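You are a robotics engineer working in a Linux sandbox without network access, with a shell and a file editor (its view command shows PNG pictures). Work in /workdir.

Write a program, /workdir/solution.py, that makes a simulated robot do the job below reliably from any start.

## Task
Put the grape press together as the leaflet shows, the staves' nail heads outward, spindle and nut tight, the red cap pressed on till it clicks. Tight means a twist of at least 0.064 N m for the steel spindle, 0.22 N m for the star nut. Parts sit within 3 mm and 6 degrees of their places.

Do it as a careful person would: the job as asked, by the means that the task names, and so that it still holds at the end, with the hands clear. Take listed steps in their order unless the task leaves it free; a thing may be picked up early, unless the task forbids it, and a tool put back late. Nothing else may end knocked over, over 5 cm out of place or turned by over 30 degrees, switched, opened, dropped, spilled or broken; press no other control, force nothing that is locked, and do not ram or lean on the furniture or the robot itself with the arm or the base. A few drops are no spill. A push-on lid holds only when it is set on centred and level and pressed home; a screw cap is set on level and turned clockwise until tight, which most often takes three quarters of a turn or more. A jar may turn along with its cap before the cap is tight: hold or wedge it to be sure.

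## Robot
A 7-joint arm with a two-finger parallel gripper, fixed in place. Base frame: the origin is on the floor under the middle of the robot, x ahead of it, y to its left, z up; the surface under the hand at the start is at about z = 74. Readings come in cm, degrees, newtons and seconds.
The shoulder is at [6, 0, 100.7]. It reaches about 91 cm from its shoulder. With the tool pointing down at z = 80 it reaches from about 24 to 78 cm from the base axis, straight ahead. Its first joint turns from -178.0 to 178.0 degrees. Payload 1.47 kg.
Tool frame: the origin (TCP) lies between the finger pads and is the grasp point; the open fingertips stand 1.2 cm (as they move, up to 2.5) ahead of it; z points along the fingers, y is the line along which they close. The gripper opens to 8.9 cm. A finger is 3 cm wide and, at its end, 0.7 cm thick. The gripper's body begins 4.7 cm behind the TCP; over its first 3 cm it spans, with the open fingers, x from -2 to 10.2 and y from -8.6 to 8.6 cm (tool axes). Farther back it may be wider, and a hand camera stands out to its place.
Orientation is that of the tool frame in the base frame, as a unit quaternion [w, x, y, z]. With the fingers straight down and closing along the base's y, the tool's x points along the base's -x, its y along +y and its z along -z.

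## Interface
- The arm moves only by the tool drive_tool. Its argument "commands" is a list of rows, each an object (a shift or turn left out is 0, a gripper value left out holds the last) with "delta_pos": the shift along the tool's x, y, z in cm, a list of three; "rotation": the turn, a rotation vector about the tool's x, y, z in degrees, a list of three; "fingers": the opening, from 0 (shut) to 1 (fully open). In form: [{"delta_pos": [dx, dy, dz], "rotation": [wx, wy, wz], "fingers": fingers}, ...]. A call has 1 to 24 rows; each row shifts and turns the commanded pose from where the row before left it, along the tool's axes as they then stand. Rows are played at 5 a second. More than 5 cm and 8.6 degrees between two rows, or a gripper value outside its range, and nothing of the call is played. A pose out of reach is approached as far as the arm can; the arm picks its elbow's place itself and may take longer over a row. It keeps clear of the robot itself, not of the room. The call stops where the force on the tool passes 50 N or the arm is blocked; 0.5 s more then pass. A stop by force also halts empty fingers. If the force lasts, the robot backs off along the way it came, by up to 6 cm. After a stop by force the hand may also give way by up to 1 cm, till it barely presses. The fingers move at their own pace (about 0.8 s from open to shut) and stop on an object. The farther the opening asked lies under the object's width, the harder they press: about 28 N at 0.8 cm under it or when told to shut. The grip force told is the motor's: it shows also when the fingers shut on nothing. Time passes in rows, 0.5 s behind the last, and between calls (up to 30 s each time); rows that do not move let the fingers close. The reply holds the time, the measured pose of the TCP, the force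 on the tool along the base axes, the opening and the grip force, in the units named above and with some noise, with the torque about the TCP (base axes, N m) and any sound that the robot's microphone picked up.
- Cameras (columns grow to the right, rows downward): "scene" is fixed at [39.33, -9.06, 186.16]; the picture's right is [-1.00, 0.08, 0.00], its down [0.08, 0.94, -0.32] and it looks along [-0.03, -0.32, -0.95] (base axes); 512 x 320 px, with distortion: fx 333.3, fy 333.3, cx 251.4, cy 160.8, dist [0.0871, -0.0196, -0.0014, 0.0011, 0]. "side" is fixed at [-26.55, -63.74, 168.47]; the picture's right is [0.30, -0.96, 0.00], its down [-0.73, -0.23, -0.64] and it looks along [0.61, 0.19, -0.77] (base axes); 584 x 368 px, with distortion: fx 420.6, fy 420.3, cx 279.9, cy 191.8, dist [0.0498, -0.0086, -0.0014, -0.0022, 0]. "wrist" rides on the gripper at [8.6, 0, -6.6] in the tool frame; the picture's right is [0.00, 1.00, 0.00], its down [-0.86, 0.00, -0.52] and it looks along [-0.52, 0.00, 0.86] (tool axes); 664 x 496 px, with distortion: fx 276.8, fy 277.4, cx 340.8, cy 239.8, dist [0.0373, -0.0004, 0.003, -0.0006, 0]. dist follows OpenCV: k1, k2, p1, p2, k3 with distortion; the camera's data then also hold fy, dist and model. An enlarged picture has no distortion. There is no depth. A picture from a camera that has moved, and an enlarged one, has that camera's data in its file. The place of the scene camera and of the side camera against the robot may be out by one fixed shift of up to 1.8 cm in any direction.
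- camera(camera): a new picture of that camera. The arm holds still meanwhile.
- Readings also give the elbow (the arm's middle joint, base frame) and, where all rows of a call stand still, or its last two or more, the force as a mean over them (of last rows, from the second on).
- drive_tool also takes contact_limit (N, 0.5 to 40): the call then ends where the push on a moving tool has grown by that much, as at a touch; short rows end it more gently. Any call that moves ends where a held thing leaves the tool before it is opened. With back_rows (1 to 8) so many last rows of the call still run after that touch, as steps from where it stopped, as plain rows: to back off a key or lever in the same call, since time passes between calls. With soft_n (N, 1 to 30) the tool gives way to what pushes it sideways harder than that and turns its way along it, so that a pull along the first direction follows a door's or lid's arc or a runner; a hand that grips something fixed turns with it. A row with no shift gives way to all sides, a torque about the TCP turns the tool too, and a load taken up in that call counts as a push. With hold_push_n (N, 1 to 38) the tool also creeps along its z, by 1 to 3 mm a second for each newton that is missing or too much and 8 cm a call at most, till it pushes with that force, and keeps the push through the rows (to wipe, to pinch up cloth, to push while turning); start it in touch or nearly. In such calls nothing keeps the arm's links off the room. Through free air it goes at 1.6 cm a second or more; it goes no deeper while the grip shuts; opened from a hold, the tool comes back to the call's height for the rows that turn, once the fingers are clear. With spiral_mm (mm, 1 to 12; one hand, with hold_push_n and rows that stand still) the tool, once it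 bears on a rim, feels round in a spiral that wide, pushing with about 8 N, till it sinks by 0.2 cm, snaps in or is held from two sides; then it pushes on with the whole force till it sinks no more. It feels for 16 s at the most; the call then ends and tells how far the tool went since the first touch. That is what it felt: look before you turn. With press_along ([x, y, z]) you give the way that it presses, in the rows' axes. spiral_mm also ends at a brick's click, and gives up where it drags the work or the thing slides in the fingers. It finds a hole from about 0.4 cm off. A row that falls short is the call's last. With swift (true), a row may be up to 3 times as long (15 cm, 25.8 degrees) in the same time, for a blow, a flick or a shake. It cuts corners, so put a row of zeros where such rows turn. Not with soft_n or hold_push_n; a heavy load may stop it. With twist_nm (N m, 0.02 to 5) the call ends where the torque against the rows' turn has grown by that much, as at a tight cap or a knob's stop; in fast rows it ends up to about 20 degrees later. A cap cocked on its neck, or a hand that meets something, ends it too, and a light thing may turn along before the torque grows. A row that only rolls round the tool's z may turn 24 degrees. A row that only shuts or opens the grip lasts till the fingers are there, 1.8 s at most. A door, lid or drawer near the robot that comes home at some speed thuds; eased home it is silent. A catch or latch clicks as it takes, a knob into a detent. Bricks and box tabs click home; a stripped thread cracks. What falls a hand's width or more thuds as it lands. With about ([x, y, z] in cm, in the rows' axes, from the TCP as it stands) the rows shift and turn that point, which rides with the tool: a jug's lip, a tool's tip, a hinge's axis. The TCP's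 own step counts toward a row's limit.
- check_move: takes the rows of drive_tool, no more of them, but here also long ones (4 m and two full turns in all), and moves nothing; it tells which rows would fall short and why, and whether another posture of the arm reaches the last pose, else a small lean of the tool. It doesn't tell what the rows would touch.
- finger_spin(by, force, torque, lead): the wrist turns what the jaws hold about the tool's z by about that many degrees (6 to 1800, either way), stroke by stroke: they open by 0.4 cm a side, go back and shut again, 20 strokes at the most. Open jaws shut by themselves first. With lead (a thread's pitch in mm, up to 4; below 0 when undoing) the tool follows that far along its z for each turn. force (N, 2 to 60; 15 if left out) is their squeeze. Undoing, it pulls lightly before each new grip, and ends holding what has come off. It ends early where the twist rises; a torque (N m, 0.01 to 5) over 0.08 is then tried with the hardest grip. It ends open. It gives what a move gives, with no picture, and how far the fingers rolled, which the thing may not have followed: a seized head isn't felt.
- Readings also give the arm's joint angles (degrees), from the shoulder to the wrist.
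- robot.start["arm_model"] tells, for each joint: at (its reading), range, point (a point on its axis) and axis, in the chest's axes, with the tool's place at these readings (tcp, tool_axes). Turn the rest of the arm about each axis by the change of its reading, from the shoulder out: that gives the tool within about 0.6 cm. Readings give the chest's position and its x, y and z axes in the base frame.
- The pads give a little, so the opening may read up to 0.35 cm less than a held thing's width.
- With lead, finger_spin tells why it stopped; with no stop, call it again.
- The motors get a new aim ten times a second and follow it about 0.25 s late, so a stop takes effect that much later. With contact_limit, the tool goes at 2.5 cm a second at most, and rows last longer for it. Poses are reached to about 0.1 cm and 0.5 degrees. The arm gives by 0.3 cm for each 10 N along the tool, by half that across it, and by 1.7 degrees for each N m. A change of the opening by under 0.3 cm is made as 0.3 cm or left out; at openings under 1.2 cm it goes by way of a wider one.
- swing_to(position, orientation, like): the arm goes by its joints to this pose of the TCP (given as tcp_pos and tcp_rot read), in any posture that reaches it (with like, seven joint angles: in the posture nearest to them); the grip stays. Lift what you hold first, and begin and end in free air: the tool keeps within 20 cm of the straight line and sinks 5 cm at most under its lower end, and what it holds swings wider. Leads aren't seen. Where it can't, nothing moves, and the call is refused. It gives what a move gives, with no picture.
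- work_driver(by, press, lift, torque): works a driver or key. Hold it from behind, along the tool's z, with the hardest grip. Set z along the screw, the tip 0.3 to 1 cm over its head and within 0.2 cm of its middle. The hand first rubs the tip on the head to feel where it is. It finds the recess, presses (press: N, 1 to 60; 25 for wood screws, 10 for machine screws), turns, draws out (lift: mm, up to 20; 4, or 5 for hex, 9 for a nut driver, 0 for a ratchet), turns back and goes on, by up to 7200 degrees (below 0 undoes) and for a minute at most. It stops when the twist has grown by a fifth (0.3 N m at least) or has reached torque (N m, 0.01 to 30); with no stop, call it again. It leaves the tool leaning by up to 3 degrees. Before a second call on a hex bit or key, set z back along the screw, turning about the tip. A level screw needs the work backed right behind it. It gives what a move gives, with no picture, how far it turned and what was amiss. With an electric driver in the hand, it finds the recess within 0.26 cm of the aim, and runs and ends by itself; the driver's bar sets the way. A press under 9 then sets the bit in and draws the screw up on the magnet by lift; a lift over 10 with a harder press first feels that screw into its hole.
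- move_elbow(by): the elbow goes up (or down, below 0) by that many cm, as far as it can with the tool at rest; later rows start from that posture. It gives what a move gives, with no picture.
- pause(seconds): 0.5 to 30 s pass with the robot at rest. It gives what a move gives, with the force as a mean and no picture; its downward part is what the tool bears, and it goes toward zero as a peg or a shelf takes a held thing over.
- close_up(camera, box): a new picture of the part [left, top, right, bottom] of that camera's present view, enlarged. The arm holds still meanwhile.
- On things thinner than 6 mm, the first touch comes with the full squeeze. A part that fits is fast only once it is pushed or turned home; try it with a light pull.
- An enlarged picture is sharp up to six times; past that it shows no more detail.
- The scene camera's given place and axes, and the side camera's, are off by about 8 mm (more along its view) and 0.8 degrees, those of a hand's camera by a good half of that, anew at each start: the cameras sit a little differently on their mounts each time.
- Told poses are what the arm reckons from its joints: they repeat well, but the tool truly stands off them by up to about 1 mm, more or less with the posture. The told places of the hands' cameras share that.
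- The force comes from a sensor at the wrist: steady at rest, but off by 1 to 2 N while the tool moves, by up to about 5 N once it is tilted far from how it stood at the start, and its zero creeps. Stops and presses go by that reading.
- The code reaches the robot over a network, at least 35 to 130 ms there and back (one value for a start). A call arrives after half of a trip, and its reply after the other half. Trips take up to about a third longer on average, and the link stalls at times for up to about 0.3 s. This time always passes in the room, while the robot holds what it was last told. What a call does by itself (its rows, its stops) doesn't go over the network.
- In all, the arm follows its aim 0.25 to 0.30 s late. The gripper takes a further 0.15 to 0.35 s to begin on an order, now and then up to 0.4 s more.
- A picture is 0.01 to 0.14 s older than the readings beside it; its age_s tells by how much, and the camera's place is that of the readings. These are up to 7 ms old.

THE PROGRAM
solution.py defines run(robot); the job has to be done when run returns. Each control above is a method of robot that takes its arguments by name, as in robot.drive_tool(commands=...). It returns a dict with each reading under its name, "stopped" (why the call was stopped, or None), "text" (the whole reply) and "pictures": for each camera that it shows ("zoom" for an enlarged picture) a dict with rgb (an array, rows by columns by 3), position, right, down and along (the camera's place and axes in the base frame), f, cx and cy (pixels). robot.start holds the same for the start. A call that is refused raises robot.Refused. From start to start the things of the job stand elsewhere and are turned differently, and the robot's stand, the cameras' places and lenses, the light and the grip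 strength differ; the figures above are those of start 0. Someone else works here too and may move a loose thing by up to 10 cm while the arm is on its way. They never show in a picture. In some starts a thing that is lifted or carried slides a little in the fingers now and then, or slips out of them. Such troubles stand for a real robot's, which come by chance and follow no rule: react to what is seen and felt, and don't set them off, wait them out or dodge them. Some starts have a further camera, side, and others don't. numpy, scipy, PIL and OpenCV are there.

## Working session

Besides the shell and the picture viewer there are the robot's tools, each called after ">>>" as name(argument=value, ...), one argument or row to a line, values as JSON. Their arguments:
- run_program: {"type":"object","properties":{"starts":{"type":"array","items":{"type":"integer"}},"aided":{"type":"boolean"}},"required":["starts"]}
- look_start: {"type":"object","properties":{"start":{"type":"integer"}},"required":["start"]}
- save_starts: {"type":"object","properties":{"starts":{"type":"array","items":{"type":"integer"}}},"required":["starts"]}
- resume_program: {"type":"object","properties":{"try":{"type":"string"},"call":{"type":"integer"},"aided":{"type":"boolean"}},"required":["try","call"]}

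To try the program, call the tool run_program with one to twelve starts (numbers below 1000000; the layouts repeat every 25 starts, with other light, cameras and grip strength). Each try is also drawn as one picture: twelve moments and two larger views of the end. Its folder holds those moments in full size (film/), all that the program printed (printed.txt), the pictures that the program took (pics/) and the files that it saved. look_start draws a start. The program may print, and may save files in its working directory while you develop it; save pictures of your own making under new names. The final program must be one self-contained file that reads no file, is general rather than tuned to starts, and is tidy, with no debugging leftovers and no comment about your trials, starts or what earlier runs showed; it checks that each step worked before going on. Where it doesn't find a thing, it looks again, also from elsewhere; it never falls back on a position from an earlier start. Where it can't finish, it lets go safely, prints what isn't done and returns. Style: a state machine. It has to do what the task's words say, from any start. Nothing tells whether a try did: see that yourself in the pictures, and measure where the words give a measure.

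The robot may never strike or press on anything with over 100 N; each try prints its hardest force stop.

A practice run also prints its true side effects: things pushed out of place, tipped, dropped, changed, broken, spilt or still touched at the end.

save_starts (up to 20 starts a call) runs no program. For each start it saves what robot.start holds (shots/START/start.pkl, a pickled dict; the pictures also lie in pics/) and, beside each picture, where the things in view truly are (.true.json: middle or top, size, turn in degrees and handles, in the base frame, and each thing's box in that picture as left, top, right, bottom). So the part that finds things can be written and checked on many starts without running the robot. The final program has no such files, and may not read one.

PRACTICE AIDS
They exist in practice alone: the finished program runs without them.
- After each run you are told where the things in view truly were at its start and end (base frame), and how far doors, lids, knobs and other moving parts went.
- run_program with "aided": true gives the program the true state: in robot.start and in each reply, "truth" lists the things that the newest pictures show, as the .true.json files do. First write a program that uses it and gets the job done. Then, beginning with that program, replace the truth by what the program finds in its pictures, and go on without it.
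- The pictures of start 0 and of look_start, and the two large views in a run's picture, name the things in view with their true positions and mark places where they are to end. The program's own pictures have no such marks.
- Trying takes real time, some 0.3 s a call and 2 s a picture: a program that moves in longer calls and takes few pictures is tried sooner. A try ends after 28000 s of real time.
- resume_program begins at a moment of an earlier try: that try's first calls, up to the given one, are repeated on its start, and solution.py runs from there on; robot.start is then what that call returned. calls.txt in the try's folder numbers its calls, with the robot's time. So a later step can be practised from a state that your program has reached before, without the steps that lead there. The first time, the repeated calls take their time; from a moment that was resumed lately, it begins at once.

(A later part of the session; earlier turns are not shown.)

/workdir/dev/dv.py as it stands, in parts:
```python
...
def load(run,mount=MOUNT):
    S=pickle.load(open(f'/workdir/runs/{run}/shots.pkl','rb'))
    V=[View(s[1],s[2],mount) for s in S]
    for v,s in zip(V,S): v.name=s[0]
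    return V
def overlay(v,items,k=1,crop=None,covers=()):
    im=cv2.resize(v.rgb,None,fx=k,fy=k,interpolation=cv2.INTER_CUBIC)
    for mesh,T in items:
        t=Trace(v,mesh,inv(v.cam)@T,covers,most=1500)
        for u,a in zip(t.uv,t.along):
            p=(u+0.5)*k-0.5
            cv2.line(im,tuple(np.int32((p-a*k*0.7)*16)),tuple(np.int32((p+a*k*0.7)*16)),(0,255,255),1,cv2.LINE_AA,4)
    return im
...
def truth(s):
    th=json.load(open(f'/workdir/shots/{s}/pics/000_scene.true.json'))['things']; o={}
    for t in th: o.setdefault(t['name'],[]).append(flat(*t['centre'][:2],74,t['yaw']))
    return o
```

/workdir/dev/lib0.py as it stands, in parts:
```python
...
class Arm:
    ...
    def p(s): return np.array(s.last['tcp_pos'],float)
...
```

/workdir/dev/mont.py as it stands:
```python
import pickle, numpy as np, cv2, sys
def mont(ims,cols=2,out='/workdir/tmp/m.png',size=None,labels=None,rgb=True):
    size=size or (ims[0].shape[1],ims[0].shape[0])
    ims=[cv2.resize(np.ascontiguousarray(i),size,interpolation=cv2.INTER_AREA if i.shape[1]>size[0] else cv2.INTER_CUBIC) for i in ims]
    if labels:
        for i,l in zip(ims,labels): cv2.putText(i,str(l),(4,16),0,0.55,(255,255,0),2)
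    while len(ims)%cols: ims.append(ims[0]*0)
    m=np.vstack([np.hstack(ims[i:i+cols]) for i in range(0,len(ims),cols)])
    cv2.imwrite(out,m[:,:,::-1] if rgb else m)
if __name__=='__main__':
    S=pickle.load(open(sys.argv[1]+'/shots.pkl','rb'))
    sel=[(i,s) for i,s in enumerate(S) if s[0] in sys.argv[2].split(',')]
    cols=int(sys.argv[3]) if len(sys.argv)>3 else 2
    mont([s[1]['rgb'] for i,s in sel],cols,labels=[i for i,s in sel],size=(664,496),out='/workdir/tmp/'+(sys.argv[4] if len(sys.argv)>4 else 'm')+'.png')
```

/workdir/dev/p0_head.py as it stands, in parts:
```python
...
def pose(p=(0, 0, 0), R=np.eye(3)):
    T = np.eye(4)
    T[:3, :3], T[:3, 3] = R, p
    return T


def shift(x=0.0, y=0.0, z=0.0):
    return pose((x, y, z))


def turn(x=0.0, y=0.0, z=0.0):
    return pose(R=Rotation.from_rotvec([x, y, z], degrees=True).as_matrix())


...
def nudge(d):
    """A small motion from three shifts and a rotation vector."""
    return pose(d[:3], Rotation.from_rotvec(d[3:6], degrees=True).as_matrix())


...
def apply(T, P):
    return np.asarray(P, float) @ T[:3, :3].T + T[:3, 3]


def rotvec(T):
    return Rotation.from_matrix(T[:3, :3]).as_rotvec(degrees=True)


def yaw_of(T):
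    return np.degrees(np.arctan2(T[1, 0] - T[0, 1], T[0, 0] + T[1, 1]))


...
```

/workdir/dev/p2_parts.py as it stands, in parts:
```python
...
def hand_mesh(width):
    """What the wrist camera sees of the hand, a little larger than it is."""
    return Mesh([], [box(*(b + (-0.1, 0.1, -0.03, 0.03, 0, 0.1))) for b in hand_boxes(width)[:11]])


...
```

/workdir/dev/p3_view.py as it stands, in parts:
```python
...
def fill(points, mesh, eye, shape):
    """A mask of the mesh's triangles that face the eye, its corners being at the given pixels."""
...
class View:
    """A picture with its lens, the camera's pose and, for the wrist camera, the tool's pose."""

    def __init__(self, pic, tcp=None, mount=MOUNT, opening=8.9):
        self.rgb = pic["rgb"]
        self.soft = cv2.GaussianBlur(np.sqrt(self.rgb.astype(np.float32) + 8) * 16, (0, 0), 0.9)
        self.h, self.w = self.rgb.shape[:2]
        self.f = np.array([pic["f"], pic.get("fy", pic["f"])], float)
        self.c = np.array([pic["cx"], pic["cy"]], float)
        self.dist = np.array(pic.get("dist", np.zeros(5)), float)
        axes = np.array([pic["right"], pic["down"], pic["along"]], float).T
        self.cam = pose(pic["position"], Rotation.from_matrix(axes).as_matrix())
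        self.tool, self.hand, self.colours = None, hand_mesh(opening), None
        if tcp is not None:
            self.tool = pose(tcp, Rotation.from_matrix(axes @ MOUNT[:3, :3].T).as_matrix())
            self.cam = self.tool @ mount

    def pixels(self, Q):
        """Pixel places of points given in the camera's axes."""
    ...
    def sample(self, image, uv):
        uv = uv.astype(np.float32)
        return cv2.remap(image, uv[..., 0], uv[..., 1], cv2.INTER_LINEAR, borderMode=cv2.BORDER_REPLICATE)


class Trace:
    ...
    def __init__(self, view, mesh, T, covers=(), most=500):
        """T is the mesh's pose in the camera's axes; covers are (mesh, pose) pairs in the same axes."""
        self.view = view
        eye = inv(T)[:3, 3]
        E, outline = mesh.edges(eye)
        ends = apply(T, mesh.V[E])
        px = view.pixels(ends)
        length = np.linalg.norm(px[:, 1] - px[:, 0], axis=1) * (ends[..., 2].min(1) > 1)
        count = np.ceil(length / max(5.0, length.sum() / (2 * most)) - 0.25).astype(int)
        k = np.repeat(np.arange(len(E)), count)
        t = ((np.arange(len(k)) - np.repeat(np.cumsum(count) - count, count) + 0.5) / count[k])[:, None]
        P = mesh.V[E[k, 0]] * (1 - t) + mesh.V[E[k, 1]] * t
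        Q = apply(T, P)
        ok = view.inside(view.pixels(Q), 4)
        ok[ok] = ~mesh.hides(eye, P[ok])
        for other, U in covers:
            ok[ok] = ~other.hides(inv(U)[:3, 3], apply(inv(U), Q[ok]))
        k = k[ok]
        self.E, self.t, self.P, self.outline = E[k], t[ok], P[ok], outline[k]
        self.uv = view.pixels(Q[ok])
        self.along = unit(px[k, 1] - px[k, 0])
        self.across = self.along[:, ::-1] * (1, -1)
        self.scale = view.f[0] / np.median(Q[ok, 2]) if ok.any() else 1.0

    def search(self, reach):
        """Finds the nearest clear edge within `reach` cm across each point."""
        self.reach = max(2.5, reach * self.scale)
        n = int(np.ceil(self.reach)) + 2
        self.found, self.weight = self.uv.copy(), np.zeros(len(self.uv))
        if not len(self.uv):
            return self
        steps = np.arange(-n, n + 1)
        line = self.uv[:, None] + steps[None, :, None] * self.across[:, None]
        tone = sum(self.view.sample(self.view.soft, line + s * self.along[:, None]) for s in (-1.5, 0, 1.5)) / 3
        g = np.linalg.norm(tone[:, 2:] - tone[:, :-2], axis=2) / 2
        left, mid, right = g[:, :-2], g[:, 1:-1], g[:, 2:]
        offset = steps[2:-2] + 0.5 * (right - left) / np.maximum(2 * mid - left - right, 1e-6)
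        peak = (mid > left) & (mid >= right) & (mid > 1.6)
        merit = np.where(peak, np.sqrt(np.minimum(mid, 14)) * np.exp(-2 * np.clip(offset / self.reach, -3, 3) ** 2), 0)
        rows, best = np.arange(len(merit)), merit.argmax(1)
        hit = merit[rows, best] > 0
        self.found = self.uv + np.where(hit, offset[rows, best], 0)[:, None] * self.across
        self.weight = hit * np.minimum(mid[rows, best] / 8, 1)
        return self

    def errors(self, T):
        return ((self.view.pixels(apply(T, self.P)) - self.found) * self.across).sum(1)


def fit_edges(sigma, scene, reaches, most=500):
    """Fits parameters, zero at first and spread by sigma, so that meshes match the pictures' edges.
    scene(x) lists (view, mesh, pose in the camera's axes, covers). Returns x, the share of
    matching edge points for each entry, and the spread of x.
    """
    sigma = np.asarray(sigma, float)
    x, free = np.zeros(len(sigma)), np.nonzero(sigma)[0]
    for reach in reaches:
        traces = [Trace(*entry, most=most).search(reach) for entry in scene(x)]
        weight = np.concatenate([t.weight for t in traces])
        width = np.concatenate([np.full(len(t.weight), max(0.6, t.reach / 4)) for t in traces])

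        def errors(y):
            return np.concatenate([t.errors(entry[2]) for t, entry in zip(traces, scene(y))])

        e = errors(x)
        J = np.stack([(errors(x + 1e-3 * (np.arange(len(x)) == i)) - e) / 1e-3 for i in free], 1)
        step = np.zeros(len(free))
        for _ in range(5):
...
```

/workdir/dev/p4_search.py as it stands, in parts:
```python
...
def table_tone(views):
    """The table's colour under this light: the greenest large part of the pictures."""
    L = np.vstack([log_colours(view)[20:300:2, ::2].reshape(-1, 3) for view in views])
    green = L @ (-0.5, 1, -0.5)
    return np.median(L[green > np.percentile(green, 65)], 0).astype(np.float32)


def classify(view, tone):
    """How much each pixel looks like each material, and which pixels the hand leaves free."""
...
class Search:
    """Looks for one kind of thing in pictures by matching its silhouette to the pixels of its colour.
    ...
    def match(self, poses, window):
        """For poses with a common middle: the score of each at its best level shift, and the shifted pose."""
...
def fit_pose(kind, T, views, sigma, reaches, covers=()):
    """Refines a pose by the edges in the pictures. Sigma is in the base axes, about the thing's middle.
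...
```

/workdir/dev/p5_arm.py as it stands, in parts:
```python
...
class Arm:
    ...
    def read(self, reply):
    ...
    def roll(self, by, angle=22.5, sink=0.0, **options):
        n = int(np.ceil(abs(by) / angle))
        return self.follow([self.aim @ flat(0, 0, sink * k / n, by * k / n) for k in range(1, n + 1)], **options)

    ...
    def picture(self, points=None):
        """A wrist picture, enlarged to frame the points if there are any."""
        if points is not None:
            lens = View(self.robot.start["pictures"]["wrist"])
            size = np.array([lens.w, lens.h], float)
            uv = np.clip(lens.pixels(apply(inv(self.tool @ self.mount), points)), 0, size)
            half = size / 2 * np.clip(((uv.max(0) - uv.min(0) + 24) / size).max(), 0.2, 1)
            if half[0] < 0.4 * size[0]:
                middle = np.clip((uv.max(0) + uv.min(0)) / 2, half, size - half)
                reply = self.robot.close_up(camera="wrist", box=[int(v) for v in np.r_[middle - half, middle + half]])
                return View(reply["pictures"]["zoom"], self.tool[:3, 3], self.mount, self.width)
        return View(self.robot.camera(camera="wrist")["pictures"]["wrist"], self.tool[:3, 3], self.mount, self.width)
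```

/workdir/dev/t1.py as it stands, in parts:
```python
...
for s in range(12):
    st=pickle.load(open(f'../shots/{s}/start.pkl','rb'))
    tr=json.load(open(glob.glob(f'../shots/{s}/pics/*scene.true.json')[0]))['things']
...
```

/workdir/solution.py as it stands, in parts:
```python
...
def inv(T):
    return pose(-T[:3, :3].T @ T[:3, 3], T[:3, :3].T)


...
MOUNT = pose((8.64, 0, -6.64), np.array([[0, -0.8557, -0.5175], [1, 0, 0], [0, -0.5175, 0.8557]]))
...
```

View /workdir/tmp/m.png

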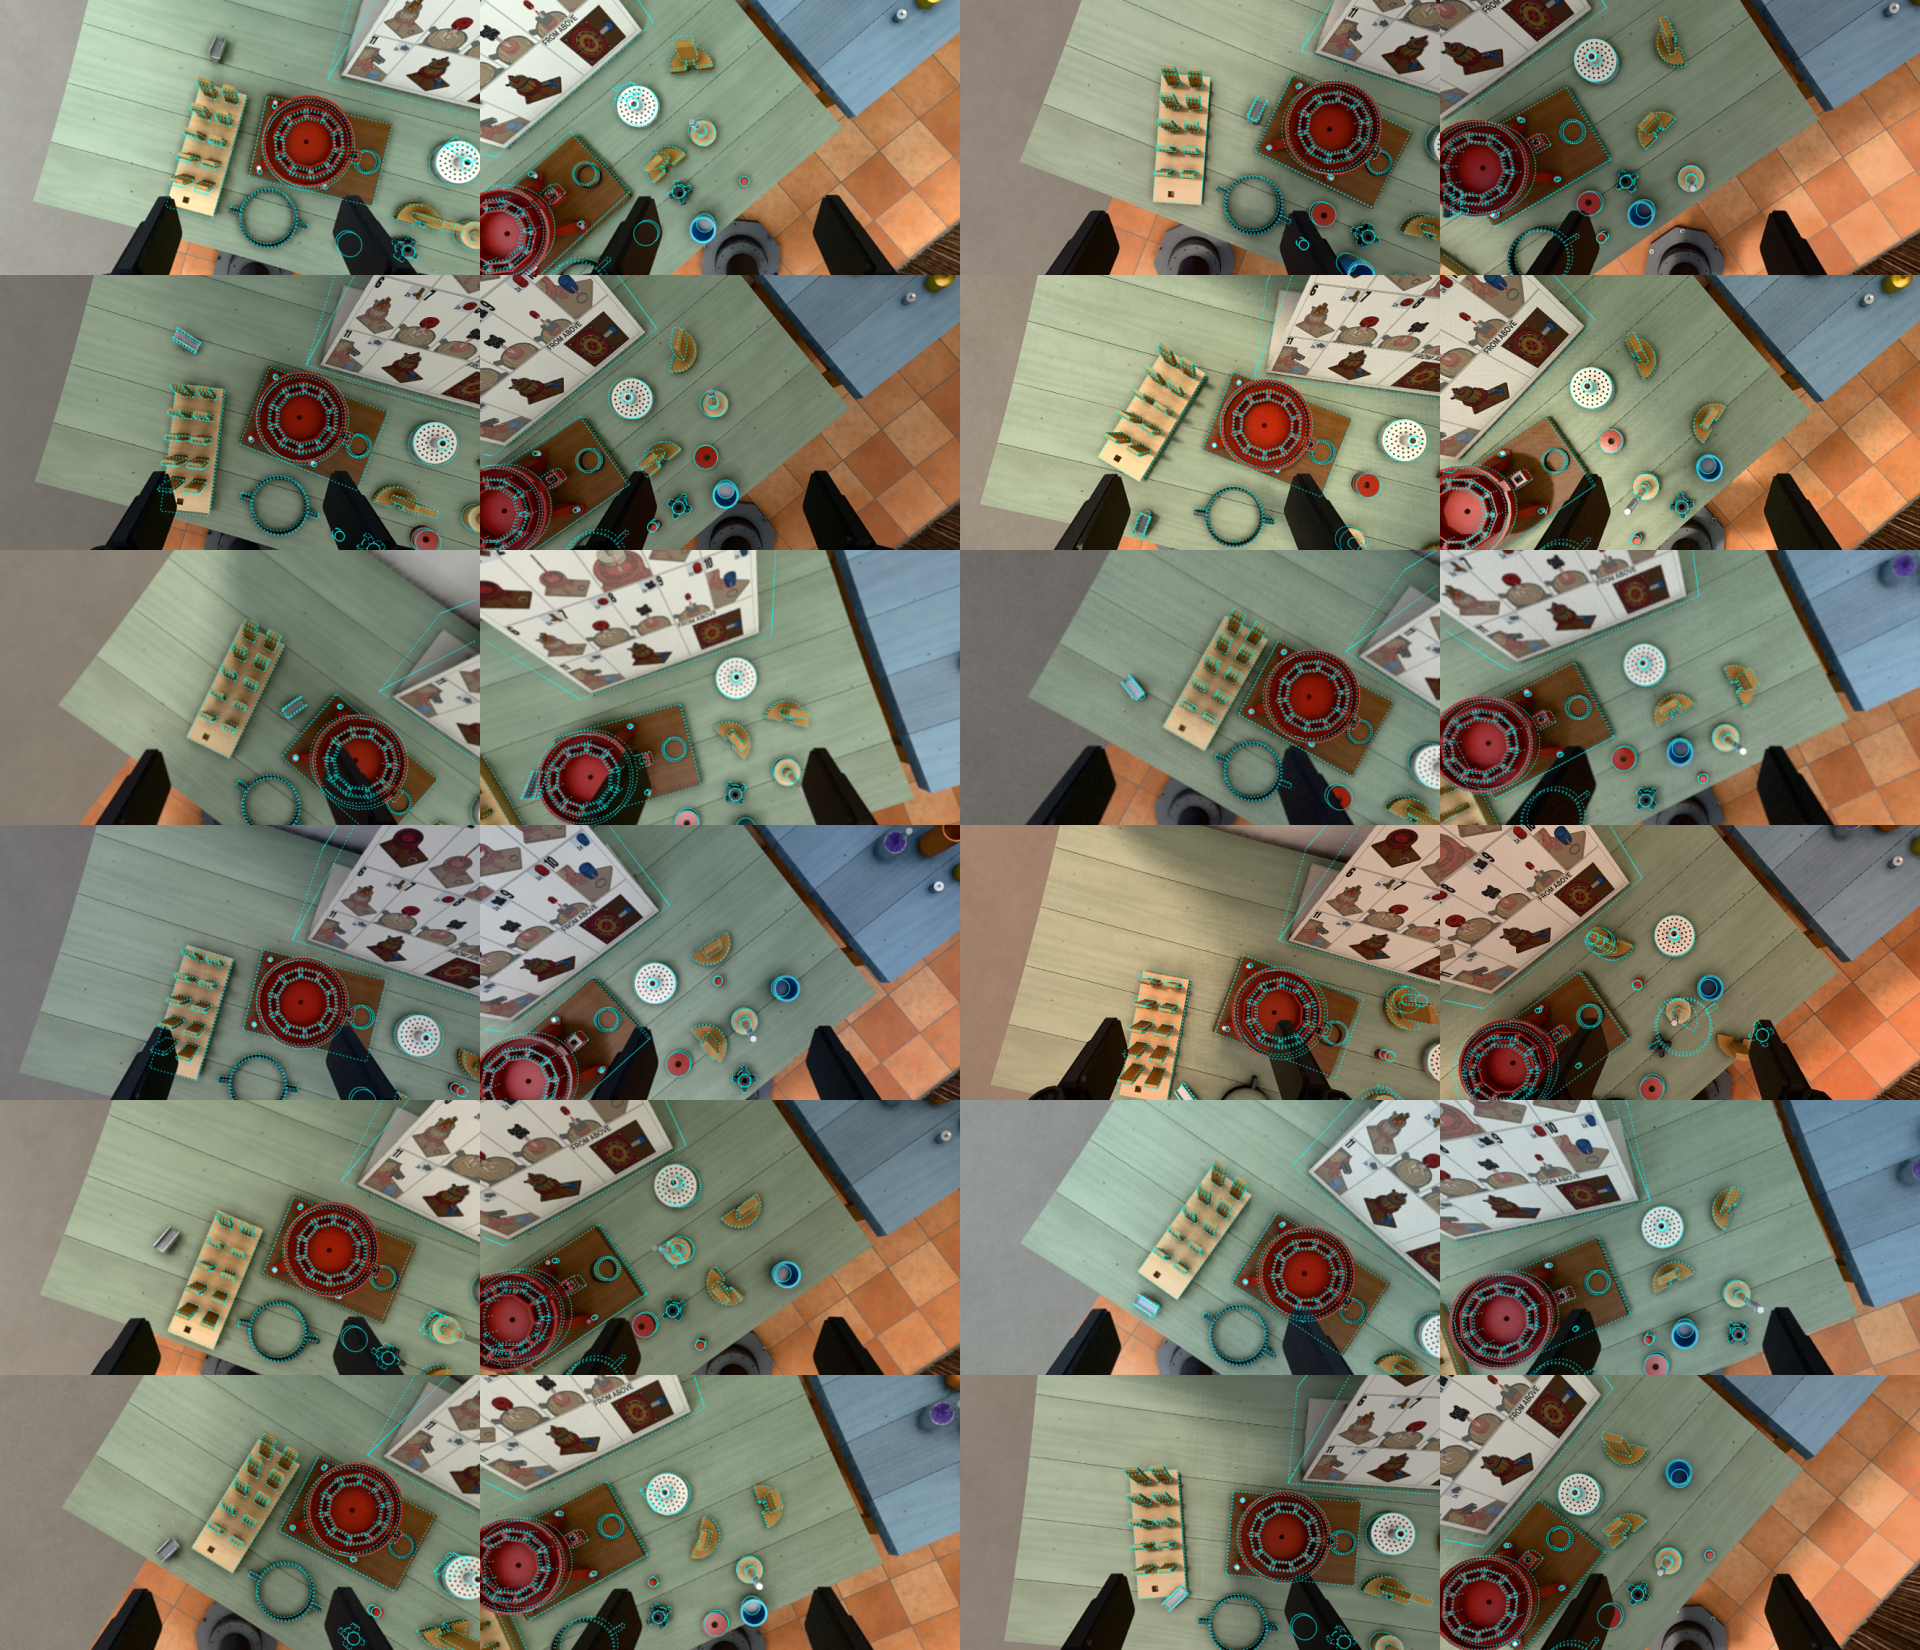

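```bash
cd /workdir/dev; cat >> p4_search.py <<'E'
def calibrate(views, pan, mount):
    """Fits the wrist camera's place on the hand, and the pan's pose, to pictures of the pan."""
    def scene(x):
        M, P = mount @ nudge(x[:6]), pan @ nudge(x[6:])
        return [(view, PAN.mesh, inv(view.tool @ M) @ P, [(view.hand, inv(M))]) for view in views]

    x, shares, _ = fit_edges((0.4,) * 3 + (0.6,) * 3 + (1, 1, 0.1, 0.05, 0.05, 3), scene,
                             (1.5, 1.2, 0.9, 0.7, 0.5, 0.35, 0.25, 0.15, 0.1, 0.1), most=700)
    return mount @ nudge(x[:6]), pan @ nudge(x[6:]), shares


E
cat > t7.py <<'E'
from dv import *
import time
F=pickle.load(open('../tmp/found.pkl','rb')); MM={}; ims=[]
for s in range(12):
    V=load(f'020_start{s}'); t=time.time()
    M,P,sh=calibrate(V,F[s][0][1],MOUNT); 
    M2,P2,sh2=calibrate(V[3:],F[s][0][1],MOUNT)
    d=inv(MOUNT)@M; e=inv(M)@M2; tr=truth(s)['press pan'][0]
    print(s,d[:3,3].round(2),rotvec(d).round(2),np.round(sh,2),(apply(P,(4.9,0,0))-tr[:3,3]).round(2),round(yaw_of(P)-yaw_of(tr),1),'|',e[:3,3].round(2),rotvec(e).round(2),round(time.time()-t,1))
    MM[s]=(M,P)
    if s in (7,8): 
        for v in V[3:]: v.cam=v.tool@M; ims.append(overlay(v,[(PAN.mesh,P)],covers=[(v.hand,inv(M))]))
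pickle.dump(MM,open('../tmp/mounts.pkl','wb')); mont(ims,3,size=(600,448))
E
python3 t7.py
```

```text
0 [-0.03  0.1  -0.06] [-0.25 -0.41  0.82] [0.87 0.78 0.85 0.39 0.76 0.41] [-0.38 -0.44 -0.15] -0.1 | [ 0.07  0.03 -0.03] [ 0.14  0.16 -0.76] 1.2
1 [ 0.44 -0.45  0.48] [-0.83 -0.09 -0.12] [0.84 0.79 0.8  0.78 0.76 0.78] [-0.02 -0.04  0.12] 0.5 | [-0.04  0.    0.03] [ 0.03  0.12 -0.16] 1.1
2 [-0.05  0.12 -0.53] [-0.24 -0.34  0.29] [0.89 0.77 0.85 0.8  0.77 0.8 ] [-0.12 -0.04 -0.04] -0.2 | [-0.05  0.03  0.03] [ 0.09  0.16 -0.23] 1.1
3 [-0.06 -0.02  0.07] [-0.79  0.23  0.19] [0.8  0.78 0.88 0.83 0.8  0.75] [ 0.01 -0.04  0.03] -0.1 | [0.03 0.02 0.08] [ 0.13 -0.11  0.15] 1.2
4 [ 0.03  0.05 -0.21] [-0.01  0.04  0.32] [0.81 0.78 0.7  0.78 0.7  0.78] [0.08 0.1  0.02] 0.3 | [-0.01  0.01  0.1 ] [ 0.13 -0.01  0.17] 1.2
5 [0.6  0.31 0.51] [-0.24 -0.2  -0.07] [0.78 0.67 0.74 0.74 0.7  0.73] [-0.01  0.   -0.  ] 0.0 | [-0.22 -0.16 -0.12] [ 0.12  0.03 -0.08] 1.1
6 [-0.45 -0.14 -0.44] [-0.24  0.55  0.28] [0.86 0.78 0.86 0.8  0.75 0.82] [-0.02 -0.01 -0.01] 0.4 | [0.05 0.02 0.1 ] [ 0.15 -0.18  0.31] 1.2
7 [ 0.16  0.26 -0.82] [-0.06  0.28 -0.69] [0.85 0.52 0.84 0.4  0.44 0.79] [ 0.17  0.01 -0.14] 0.3 | [0.21 0.15 0.1 ] [ 0.31 -0.51  0.38] 1.1
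8 [-0.   -0.54  1.26] [-0.39  0.14  0.26] [0.91 0.76 0.81 0.78 0.73 0.75] [-0.09 -0.06 -0.06] -0.3 | [ 0.   -0.01  0.06] [ 0.02 -0.01  0.02] 1.2
9 [ 0.26 -0.22  0.49] [-0.03  0.02  0.4 ] [0.87 0.8  0.79 0.78 0.74 0.79] [0.   0.12 0.09] -0.0 | [ 0.   -0.01 -0.02] [-0.05 -0.02  0.09] 1.1
10 [ 0.3  -0.37  0.53] [ 0.01 -0.14  0.38] [0.85 0.77 0.77 0.78 0.76 0.79] [ 0.06 -0.08  0.07] 0.2 | [-0.1   0.01  0.  ] [ 0.01  0.33 -0.53] 1.1
11 [-0.17  0.08 -0.24] [ 0.2  -0.03 -0.11] [0.88 0.78 0.84 0.8  0.74 0.77] [0.05 0.07 0.05] 0.5 | [0.04 0.05 0.03] [ 0.14 -0.26  0.81] 1.2
```

View /workdir/tmp/m.png

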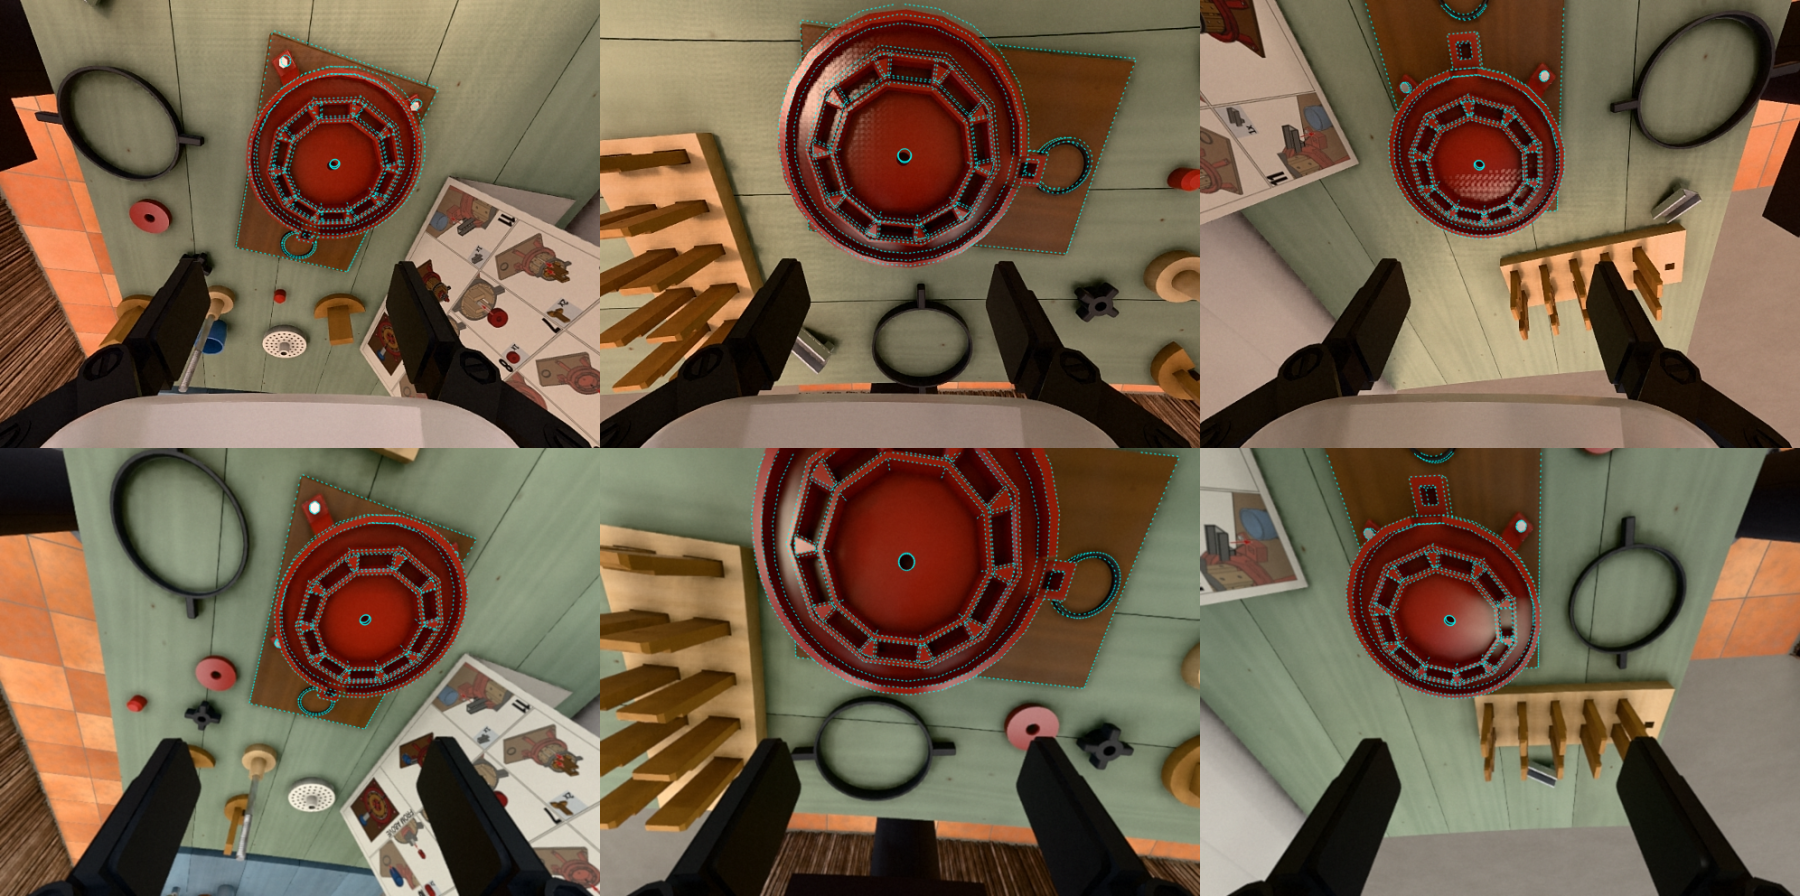

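```bash
cd /workdir/dev; cat > t7.py <<'E'
from dv import *
import time
from scipy.optimize import least_squares
F=pickle.load(open('../tmp/found.pkl','rb')); MM={}; ims=[]
for s in range(12):
    V=load(f'020_start{s}'); t=time.time(); tone=table_tone(V[:3]); [classify(v,tone) for v in V]
    S=pickle.load(open(f'../runs/020_start{s}/shots.pkl','rb'))
    chk=np.array([v.tool[:3,:3].T@(np.array(q[1]['position'])-q[2]) for v,q in zip(V,S)]); ang=[np.linalg.norm(rotvec(inv(v.tool)@pose(R=q[3]))) for v,q in zip(V,S)]
    P0=F[s][0][1]; obs=[]; shs=[]
    for v in V:
        T=max(Search(PAN,[v]).match([P0@turn(z=a) for a in (-2,0,2)],2.5),key=lambda f:f[0])[1]
        T,sh=fit_pose(PAN,T,[v],(1,1,1,.7,.7,2),(.6,.5,.4,.3,.25,.2,.15,.12,.1,.1)); obs.append(inv(v.cam)@T); shs.append(sh)
    pts=np.array([(9,0,8),(-9,0,8),(0,9,8),(0,-9,8),(19,9,1),(19,-9,1)])
    def res(x): return np.concatenate([(apply(v.tool@MOUNT@nudge(x[:6])@o,pts)-apply(P0@nudge(x[6:]),pts)).ravel() for v,o in zip(V,obs)]+[x/np.array((.5,)*3+(.6,)*3+(2,2,.1,.05,.05,3))*.1])
    r=least_squares(res,np.zeros(12)); x=r.x; M=MOUNT@nudge(x[:6]); P=P0@nudge(x[6:]); tr=truth(s)['press pan'][0]
    print(s,x[:6].round(2),np.round(shs,2),(apply(P,(4.9,0,0))-tr[:3,3]).round(2),'chk',chk.std(0).round(3),np.round(max(ang),2),[round(q[1].get('age_s',0),2) for q in S][:2])
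    if s in (0,7,10):
        for v,o in zip(V,obs): d=inv(P@shift(z=8))@v.tool@M@o@shift(z=8); print('    ',d[:3,3].round(2),rotvec(d).round(2))
    MM[s]=(M,P)
pickle.dump(MM,open('../tmp/mounts.pkl','wb')); print(chk.mean(0))
E
python3 t7.py
```

```text
0 [-0.45  0.24 -0.43 -0.05 -0.52  0.35] [0.86 0.79 0.87 0.79 0.75 0.44] [ 0.07 -0.03  0.26] chk [0.117 0.066 0.034] 0.23 [0.06, 0.07]
     [ 0.12 -0.04  0.1 ] [0.13 0.04 0.17]
     [ 0.13 -0.04  0.03] [0.14 0.17 0.28]
     [-0.04 -0.06  0.11] [-0.06  0.26  0.25]
     [-0.03 -0.15 -0.03] [-0.34 -0.03  0.26]
     [ 0.08  0.01 -0.03] [-0.03  0.1   0.36]
     [-0.23  0.28 -0.06] [ 0.22  0.02 -1.34]
1 [ 0.4   0.29  0.29  0.19 -0.01 -0.06] [0.84 0.77 0.8  0.78 0.47 0.78] [ 0.01 -0.04  0.33] chk [0.093 0.088 0.023] 0.27 [0.05, 0.03]
2 [-0.06  0.27 -0.54 -0.12 -0.25 -0.  ] [0.86 0.51 0.85 0.79 0.48 0.81] [-0.15 -0.02  0.2 ] chk [0.098 0.095 0.056] 0.22 [0.05, 0.05]
3 [ 0.01  0.23  0.2  -0.52  0.14  0.07] [0.78 0.75 0.89 0.81 0.8  0.39] [-0.04 -0.13 -0.07] chk [0.049 0.097 0.034] 0.2 [0.03, 0.03]
4 [-0.02  0.25 -0.29  0.17  0.1   0.33] [0.83 0.78 0.7  0.78 0.7  0.78] [0.04 0.07 0.21] chk [0.037 0.069 0.03 ] 0.19 [0.09, 0.11]
5 [ 0.66  0.35  0.46 -0.21 -0.3  -0.1 ] [0.79 0.7  0.74 0.74 0.7  0.76] [-0.02 -0.01  0.03] chk [0.094 0.066 0.033] 0.17 [0.02, 0.05]
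6 [-0.36 -0.21 -0.67 -0.35  0.36  0.24] [0.83 0.77 0.86 0.79 0.42 0.42] [-0.05  0.08  0.4 ] chk [0.077 0.072 0.043] 0.14 [0.04, 0.04]
7 [ 0.48  0.28 -1.09 -0.47 -0.13 -0.69] [0.87 0.63 0.82 0.55 0.43 0.79] [-0.15  0.07  0.56] chk [0.09  0.078 0.043] 0.28 [0.1, 0.1]
     [ 0.04  0.01 -0.39] [-0.22  0.18  0.15]
     [ 0.86 -0.22  0.54] [-0.63 -0.02  1.2 ]
     [ 0.06 -0.04 -0.31] [-0.1   0.1  -0.31]
     [-0.02  0.28  0.26] [-0.08  0.13 -0.35]
     [-0.85 -0.21  0.49] [-0.6   0.33 -0.12]
     [-0.05  0.21 -0.39] [ 0.27  0.06 -0.3 ]
8 [-0.03  0.36  0.05  0.74  0.2   0.22] [0.92 0.79 0.81 0.55 0.41 0.42] [-0.24 -0.04  0.74] chk [0.102 0.05  0.049] 0.22 [0.09, 0.1]
9 [ 0.44 -0.23  0.29  0.01 -0.22  0.2 ] [0.88 0.55 0.8  0.52 0.49 0.8 ] [0.04 0.2  0.11] chk [0.091 0.077 0.04 ] 0.21 [0.11, 0.13]
10 [ 0.35 -0.29  0.46  0.07 -0.21  0.38] [0.82 0.77 0.79 0.8  0.76 0.81] [ 0.03 -0.11  0.19] chk [0.107 0.077 0.034] 0.17 [0.04, 0.05]
     [-0.01 -0.06  0.06] [ 0.04  0.08 -0.03]
     [ 0.05  0.01 -0.05] [ 0.03 -0.04 -0.04]
     [-0.09 -0.04  0.1 ] [-0.18  0.24  0.12]
     [ 0.    0.08 -0.03] [-0.13 -0.1  -0.1 ]
     [ 0.04 -0.   -0.06] [-0.01  0.09  0.04]
     [0.01 0.01 0.  ] [ 0.08 -0.08  0.05]
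11 [-0.29  0.15 -0.58  0.24 -0.05 -0.24] [0.86 0.79 0.86 0.81 0.74 0.47] [-0.09  0.18  0.42] chk [0.108 0.075 0.048] 0.2 [0.04, 0.05]
[ 8.751  0.034 -6.738]
```

```bash
cd /workdir/dev; python3 - <<'E'
import pickle,numpy as np
from scipy.spatial.transform import Rotation
o=[]
for s in range(12):
    S=pickle.load(open(f'../shots/{s}/start.pkl','rb')); p=S['pictures']['wrist']; R=Rotation.from_quat(np.roll(S['tcp_rot'],-1)).as_matrix()
    o.append(np.r_[R.T@(np.array(p['position'])-S['tcp_pos']),R.T@p['along']])
print(np.mean(o,0).round(4),np.std(o,0).round(4))
s=open('p3_view.py').read()
s=s.replace("def __init__(self, pic, tcp=None, mount=MOUNT, opening=8.9):","def __init__(self, pic, mount=MOUNT, opening=8.9):")
s=s.replace('''        self.cam = pose(pic["position"], Rotation.from_matrix(axes).as_matrix())
        self.tool, self.hand, self.colours = None, hand_mesh(opening), None
        if tcp is not None:
            self.tool = pose(tcp, Rotation.from_matrix(axes @ MOUNT[:3, :3].T).as_matrix())
            self.cam = self.tool @ mount
''','''        self.tool = pose(pic["position"], Rotation.from_matrix(axes).as_matrix()) @ inv(MOUNT)
        self.cam, self.hand, self.colours = self.tool @ mount, hand_mesh(opening), None
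''')
s=s.replace('''    """A picture with its lens, the camera's pose and, for the wrist camera, the tool's pose."""''','''    """A wrist picture with its lens, the tool's pose and the camera's pose."""''')
s=s.replace('''        self.view = view
        eye''','''        self.view, self.mesh, self.T = view, mesh, T
        eye''')
s=s.replace('''        self.weight = hit * np.minimum(mid[rows, best] / 8, 1)
''','''        self.weight = hit * np.minimum(mid[rows, best] / 8, 1)
        if coarse:
            view = self.view
            mask = fill(view.pixels(apply(self.T, self.mesh.V)), self.mesh, inv(self.T)[:3, 3], (view.h, view.w))
            inner = view.sample(mask, self.uv[:, None] + self.across[:, None] * np.array([[-3], [3]])).min(1) > 0
            self.weight[inner] *= 0.1
''')
s=s.replace('''    def search(self, reach):
        """Finds the nearest clear edge within `reach` cm across each point."""
''','''    def search(self, reach):
        """Finds a clear edge within `reach` cm across each point. A long reach trusts the outline most."""
        coarse = reach > 0.3
''')
s=s.replace("merit = np.where(peak, np.sqrt(np.minimum(mid, 14)) * np.exp(-2 * np.clip(offset / self.reach, -3, 3) ** 2), 0)",
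"strength = np.minimum(mid, 25) if coarse else np.sqrt(np.minimum(mid, 14))\n        merit = peak * strength * np.exp((-1 if coarse else -2) * np.clip(offset / self.reach, -3, 3) ** 2)")
s=s.replace("max(0.6, t.reach / 4)","max(0.6, t.reach / (2 if reach > 0.3 else 3))")
open('p3_view.py','w').write(s)
s=open('dv.py').read().replace("View(s[1],s[2],mount)","View(s[1],mount)"); open('dv.py','w').write(s)
s=open('p5_arm.py').read().replace("self.tool[:3, 3], self.mount, self.width)","self.mount, self.width)"); open('p5_arm.py','w').write(s)
s=open('t7.py').read().replace("(.6,.5,.4,.3,.25,.2,.15,.12,.1,.1)","(1,.8,.6,.4,.35,.25,.15,.1,.1)").replace(",'chk',chk.std(0).round(3),np.round(max(ang),2),[round(q[1].get('age_s',0),2) for q in S][:2]",""); open('t7.py','w').write(s)
E
python3 t7.py
```

```text
[ 8.5717e+00  8.0000e-04 -6.7458e+00 -5.1720e-01 -2.0000e-04  8.5590e-01] [0.1036 0.0749 0.0791 0.001  0.0009 0.0006]
0 [-0.39  0.24 -0.19 -0.17 -0.5   0.44] [0.87 0.79 0.87 0.79 0.75 0.81] [ 0.08 -0.05  0.18]
     [0.1  0.03 0.07] [ 0.02  0.1  -0.11]
     [ 0.05 -0.02 -0.01] [0.05 0.23 0.  ]
     [-0.13 -0.    0.1 ] [-0.17  0.23 -0.  ]
     [ 0.03 -0.    0.  ] [-0.25 -0.12  0.  ]
     [ 0.04 -0.01 -0.04] [-0.13  0.06  0.11]
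     [-0.07  0.01 -0.  ] [0.15 0.1  0.05]
1 [ 0.46 -0.32  0.46 -0.65 -0.11 -0.12] [0.85 0.77 0.81 0.78 0.77 0.78] [ 0.06 -0.16  0.29]
2 [-0.03  0.06 -0.42 -0.31 -0.36  0.24] [0.87 0.78 0.86 0.78 0.76 0.81] [0.01 0.03 0.06]
3 [-0.11  0.23  0.02 -0.47  0.2   0.17] [0.56 0.76 0.89 0.81 0.57 0.77] [-0.02 -0.2   0.2 ]
4 [ 0.    0.28 -0.29  0.21  0.1   0.39] [0.83 0.78 0.7  0.78 0.7  0.78] [-0.05  0.04  0.32]
5 [ 0.52  0.56  0.36  0.06 -0.12 -0.05] [0.8  0.7  0.74 0.74 0.48 0.76] [0.11 0.01 0.22]
6 [-0.41 -0.04 -0.37 -0.13  0.46  0.25] [0.83 0.78 0.86 0.8  0.74 0.83] [ 0.08 -0.01  0.14]
7 [ 0.61  0.27 -1.47 -0.5  -0.25 -0.71] [0.86 0.67 0.81 0.81 0.45 0.79] [ 0.01 -0.12  0.56]
     [-0.03 -0.03 -0.19] [-0.14  0.18  0.17]
     [ 0.65 -0.14  0.36] [0.04 0.47 0.28]
     [-0.05 -0.06 -0.16] [-0.22  0.18 -0.04]
     [ 0.1   0.18 -0.18] [-0.09 -0.21 -0.18]
     [-0.52 -0.02  0.6 ] [-0.2   0.28 -0.08]
     [-0.12  0.07 -0.22] [ 0.34  0.12 -0.1 ]
8 [-0.15 -0.    0.59  0.24  0.31  0.17] [0.78 0.79 0.81 0.6  0.43 0.58] [-0.1  -0.08  0.36]
9 [ 0.36 -0.19  0.39 -0.01 -0.19  0.33] [0.88 0.67 0.79 0.79 0.47 0.8 ] [0.01 0.21 0.22]
10 [ 0.25 -0.1   0.38  0.34 -0.09  0.4 ] [0.83 0.8  0.78 0.8  0.57 0.81] [-0.04 -0.01  0.35]
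     [-0.02  0.    0.1 ] [ 0.31  0.04 -0.06]
     [ 0.    0.   -0.05] [ 0.24 -0.16 -0.07]
     [-0.13 -0.05  0.22] [0.12 0.26 0.09]
     [-0.02  0.04  0.1 ] [-0.15  0.24 -0.06]
     [ 0.17 -0.06 -0.48] [ 0.09 -0.57 -0.07]
     [-0.03  0.06  0.08] [-0.05 -0.29  0.07]
11 [-0.18  0.08 -0.18  0.16 -0.02 -0.14] [0.86 0.8  0.86 0.82 0.74 0.81] [0.16 0.05 0.16]
[ 8.751  0.034 -6.738]
```

```bash
cd /workdir/dev; python3 - <<'E'
from dv import *
for s in range(5):
    S=pickle.load(open(f'../shots/{s}/start.pkl','rb')); p=S['pictures']['wrist']; print(S['tcp_pos'],S['tcp_rot'],p['position'],p['along'],p['right'])
S=pickle.load(open('../runs/020_start7/shots.pkl','rb'))
for q in S: print(q[2],q[1]['position'],q[1]['along'],q[3].T@(np.array(q[1]['position'])-q[2]))
print(S[0][1].keys())
S=pickle.load(open('../runs/006_start4/shots.pkl','rb'))
for q in S[:6]: print(q[0],q[2],q[1]['position'],q[1]['along'],len(q))
E
grep -n "def shot" -A14 lib0.py; sed -n 1,12p ../runs/020_start7/calls.txt | cut -c1-200; ls ../runs/020_start7/pics | head -4; cat ../runs/020_start7/pics/*.json | head -c 900
```

```text
[45.38, -9.1, 101.66] [0.0, 0.0, 1.0, 0.0] [ 36.86  -9.1  108.42] [ 0.517 -0.002 -0.856] [ 0.003  1.    -0.001]
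[18.66, 48.74, 109.61] [0.0, 0.0, 1.0, 0.0] [ 10.07  48.65 116.37] [ 0.518 -0.001 -0.856] [-0.     1.    -0.001]
[36.79, 13.71, 106.53] [0.0, 0.001, 1.0, 0.0] [ 28.3   13.77 113.31] [ 0.515 -0.    -0.857] [0.001 1.    0.   ]
[45.92, 5.83, 101.82] [0.0, 0.0, 1.0, 0.0] [ 37.22   5.7  108.57] [ 0.518  0.001 -0.856] [-0.001  1.     0.   ]
[41.33, 21.67, 101.77] [0.001, 0.0, 1.0, 0.0] [ 32.55  21.64 108.51] [ 0.518  0.    -0.855] [0.002 1.    0.002]
[ 59.43 -13.16 112.  ] [ 63.44 -14.2  121.92] [-0.002  0.001 -1.   ] [ 8.654  0.023 -6.378]
[ 46.92 -36.72 111.99] [ 49.96 -39.5  121.93] [ 0.003  0.006 -1.   ] [ 8.643 -0.009 -6.408]
[ 59.27  13.34 111.99] [ 63.24  14.34 121.94] [ 0.002 -0.008 -1.   ] [ 8.64   0.043 -6.411]
[ 57.74  -1.63 100.04] [ 56.58   6.72 106.5 ] [ 0.078 -0.512 -0.855] [ 8.439  0.093 -6.447]
[55.77 -1.5  92.  ] [ 62.87  -1.71 100.12] [-0.325  0.004 -0.946] [ 8.63   0.032 -6.473]
[ 57.78  -1.6  100.  ] [ 56.13  -9.97 106.49] [ 0.11   0.504 -0.856] [ 8.529 -0.11  -6.492]
dict_keys(['position', 'right', 'down', 'along', 'f', 'cx', 'cy', 'fy', 'dist', 'model', 'age_s', 'rgb'])
pan_full [ 53.81   6.04 100.09] [ 48.5   -0.87 106.86] [ 0.314  0.408 -0.857] 5
pan [ 53.81   6.04 100.09] [ 48.5   -0.87 106.86] [ 0.314  0.408 -0.857] 5
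pan_full [ 57.99  11.56 101.32] [ 61.84   7.2  110.6 ] [-0.13   0.145 -0.981] 5
pan [ 57.99  11.56 101.32] [ 61.84   7.19 110.6 ] [-0.13   0.145 -0.981] 5
pan_full [59.29 21.51 98.62] [ 60.43  31.03 103.82] [-0.084 -0.647 -0.757] 5
pan [59.29 21.51 98.62] [ 60.43  31.03 103.82] [-0.084 -0.648 -0.757] 5
47:    def shot(s,name,box=None,cam='wrist'):
48-        r=s.r.camera(camera=cam) if box is None else s.r.close_up(camera=cam,box=[int(b) for b in box])
49-        pic=r['pictures'][cam if box is None else 'zoom']
50-        s.shots.append((name,pic,s.p,s.R,s.last['joint angles'])); return pic
51-    def zoom(s,name,k,c=(340,240)):
52-        w,h=332/k,248/k
53-        return s.shot(name,[c[0]-w,c[1]-h,c[0]+w,c[1]+h])
54-    def save(s): pickle.dump(s.shots,open('shots.pkl','wb'))
55-
56-class Kin:
57-    def __init__(s,start):
58-        m=start['arm_model']; s.q0=np.array(m['at']); s.lim=np.array(m['range'])
59-        C=np.array(start['chest axes']).T; c=np.array(start['chest position'])
60-        s.pt=np.array(m['point'])@C.T+c; s.ax=np.array(m['axis'])@C.T; s.ax/=np.linalg.norm(s.ax,axis=1)[:,None]
61-        s.p0=C@np.array(m['tcp'])+c; s.R0=C@np.array(m['tool_axes']).T
1 1.0 s drive_tool
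2 6.0 s drive_tool
3 6.0 s camera
4 8.6 s drive_tool
5 8.7 s camera
6 12.9 s drive_tool
7 12.9 s camera
8 16.7 s drive_tool
9 16.8 s camera
10 20.6 s drive_tool
11 20.6 s camera
12 24.4 s drive_tool
000_scene.json
000_scene.png
000_side.json
000_side.png
{"position": [34.91, -27.27, 178.23], "right": [0.6914, -0.7225, 0.0], "down": [-0.7053, -0.675, -0.2167], "along": [0.1565, 0.1498, -0.9762], "f": 242.7, "cx": 251.4, "cy": 160.8, "fy": 242.7, "dist": [0.0871, -0.0196, -0.0014, 0.0011, 0], "model": "radial", "age_s": 0.082}{"position": [10.09, 81.15, 164.47], "right": [-0.9322, -0.362, 0.0], "down": [-0.2322, 0.5979, -0.7672], "along": [0.2777, -0.7152, -0.6414], "f": 507.3, "cx": 279.9, "cy": 191.8, "fy": 507.0, "dist": [0.0498, -0.0086, -0.0014, -0.0022, 0], "model": "radial", "age_s": 0.108}{"position": [29.69, -28.79, 106.67], "right": [0.0004, 1.0, -0.0016], "down": [0.8547, 0.0005, 0.5191], "along": [0.5191, -0.0016, -0.8547], "f": 276.8, "cx": 340.8, "cy": 239.8, "fy": 277.4, "dist": [0.0373, -0.0004, 0.003, -0.0006, 0], "model": "radial", "age_s": 0.09}{"position": [63.44, -14.2, 121.92], "right": [-0.2424, -0.9702, -0.0003], "d
```

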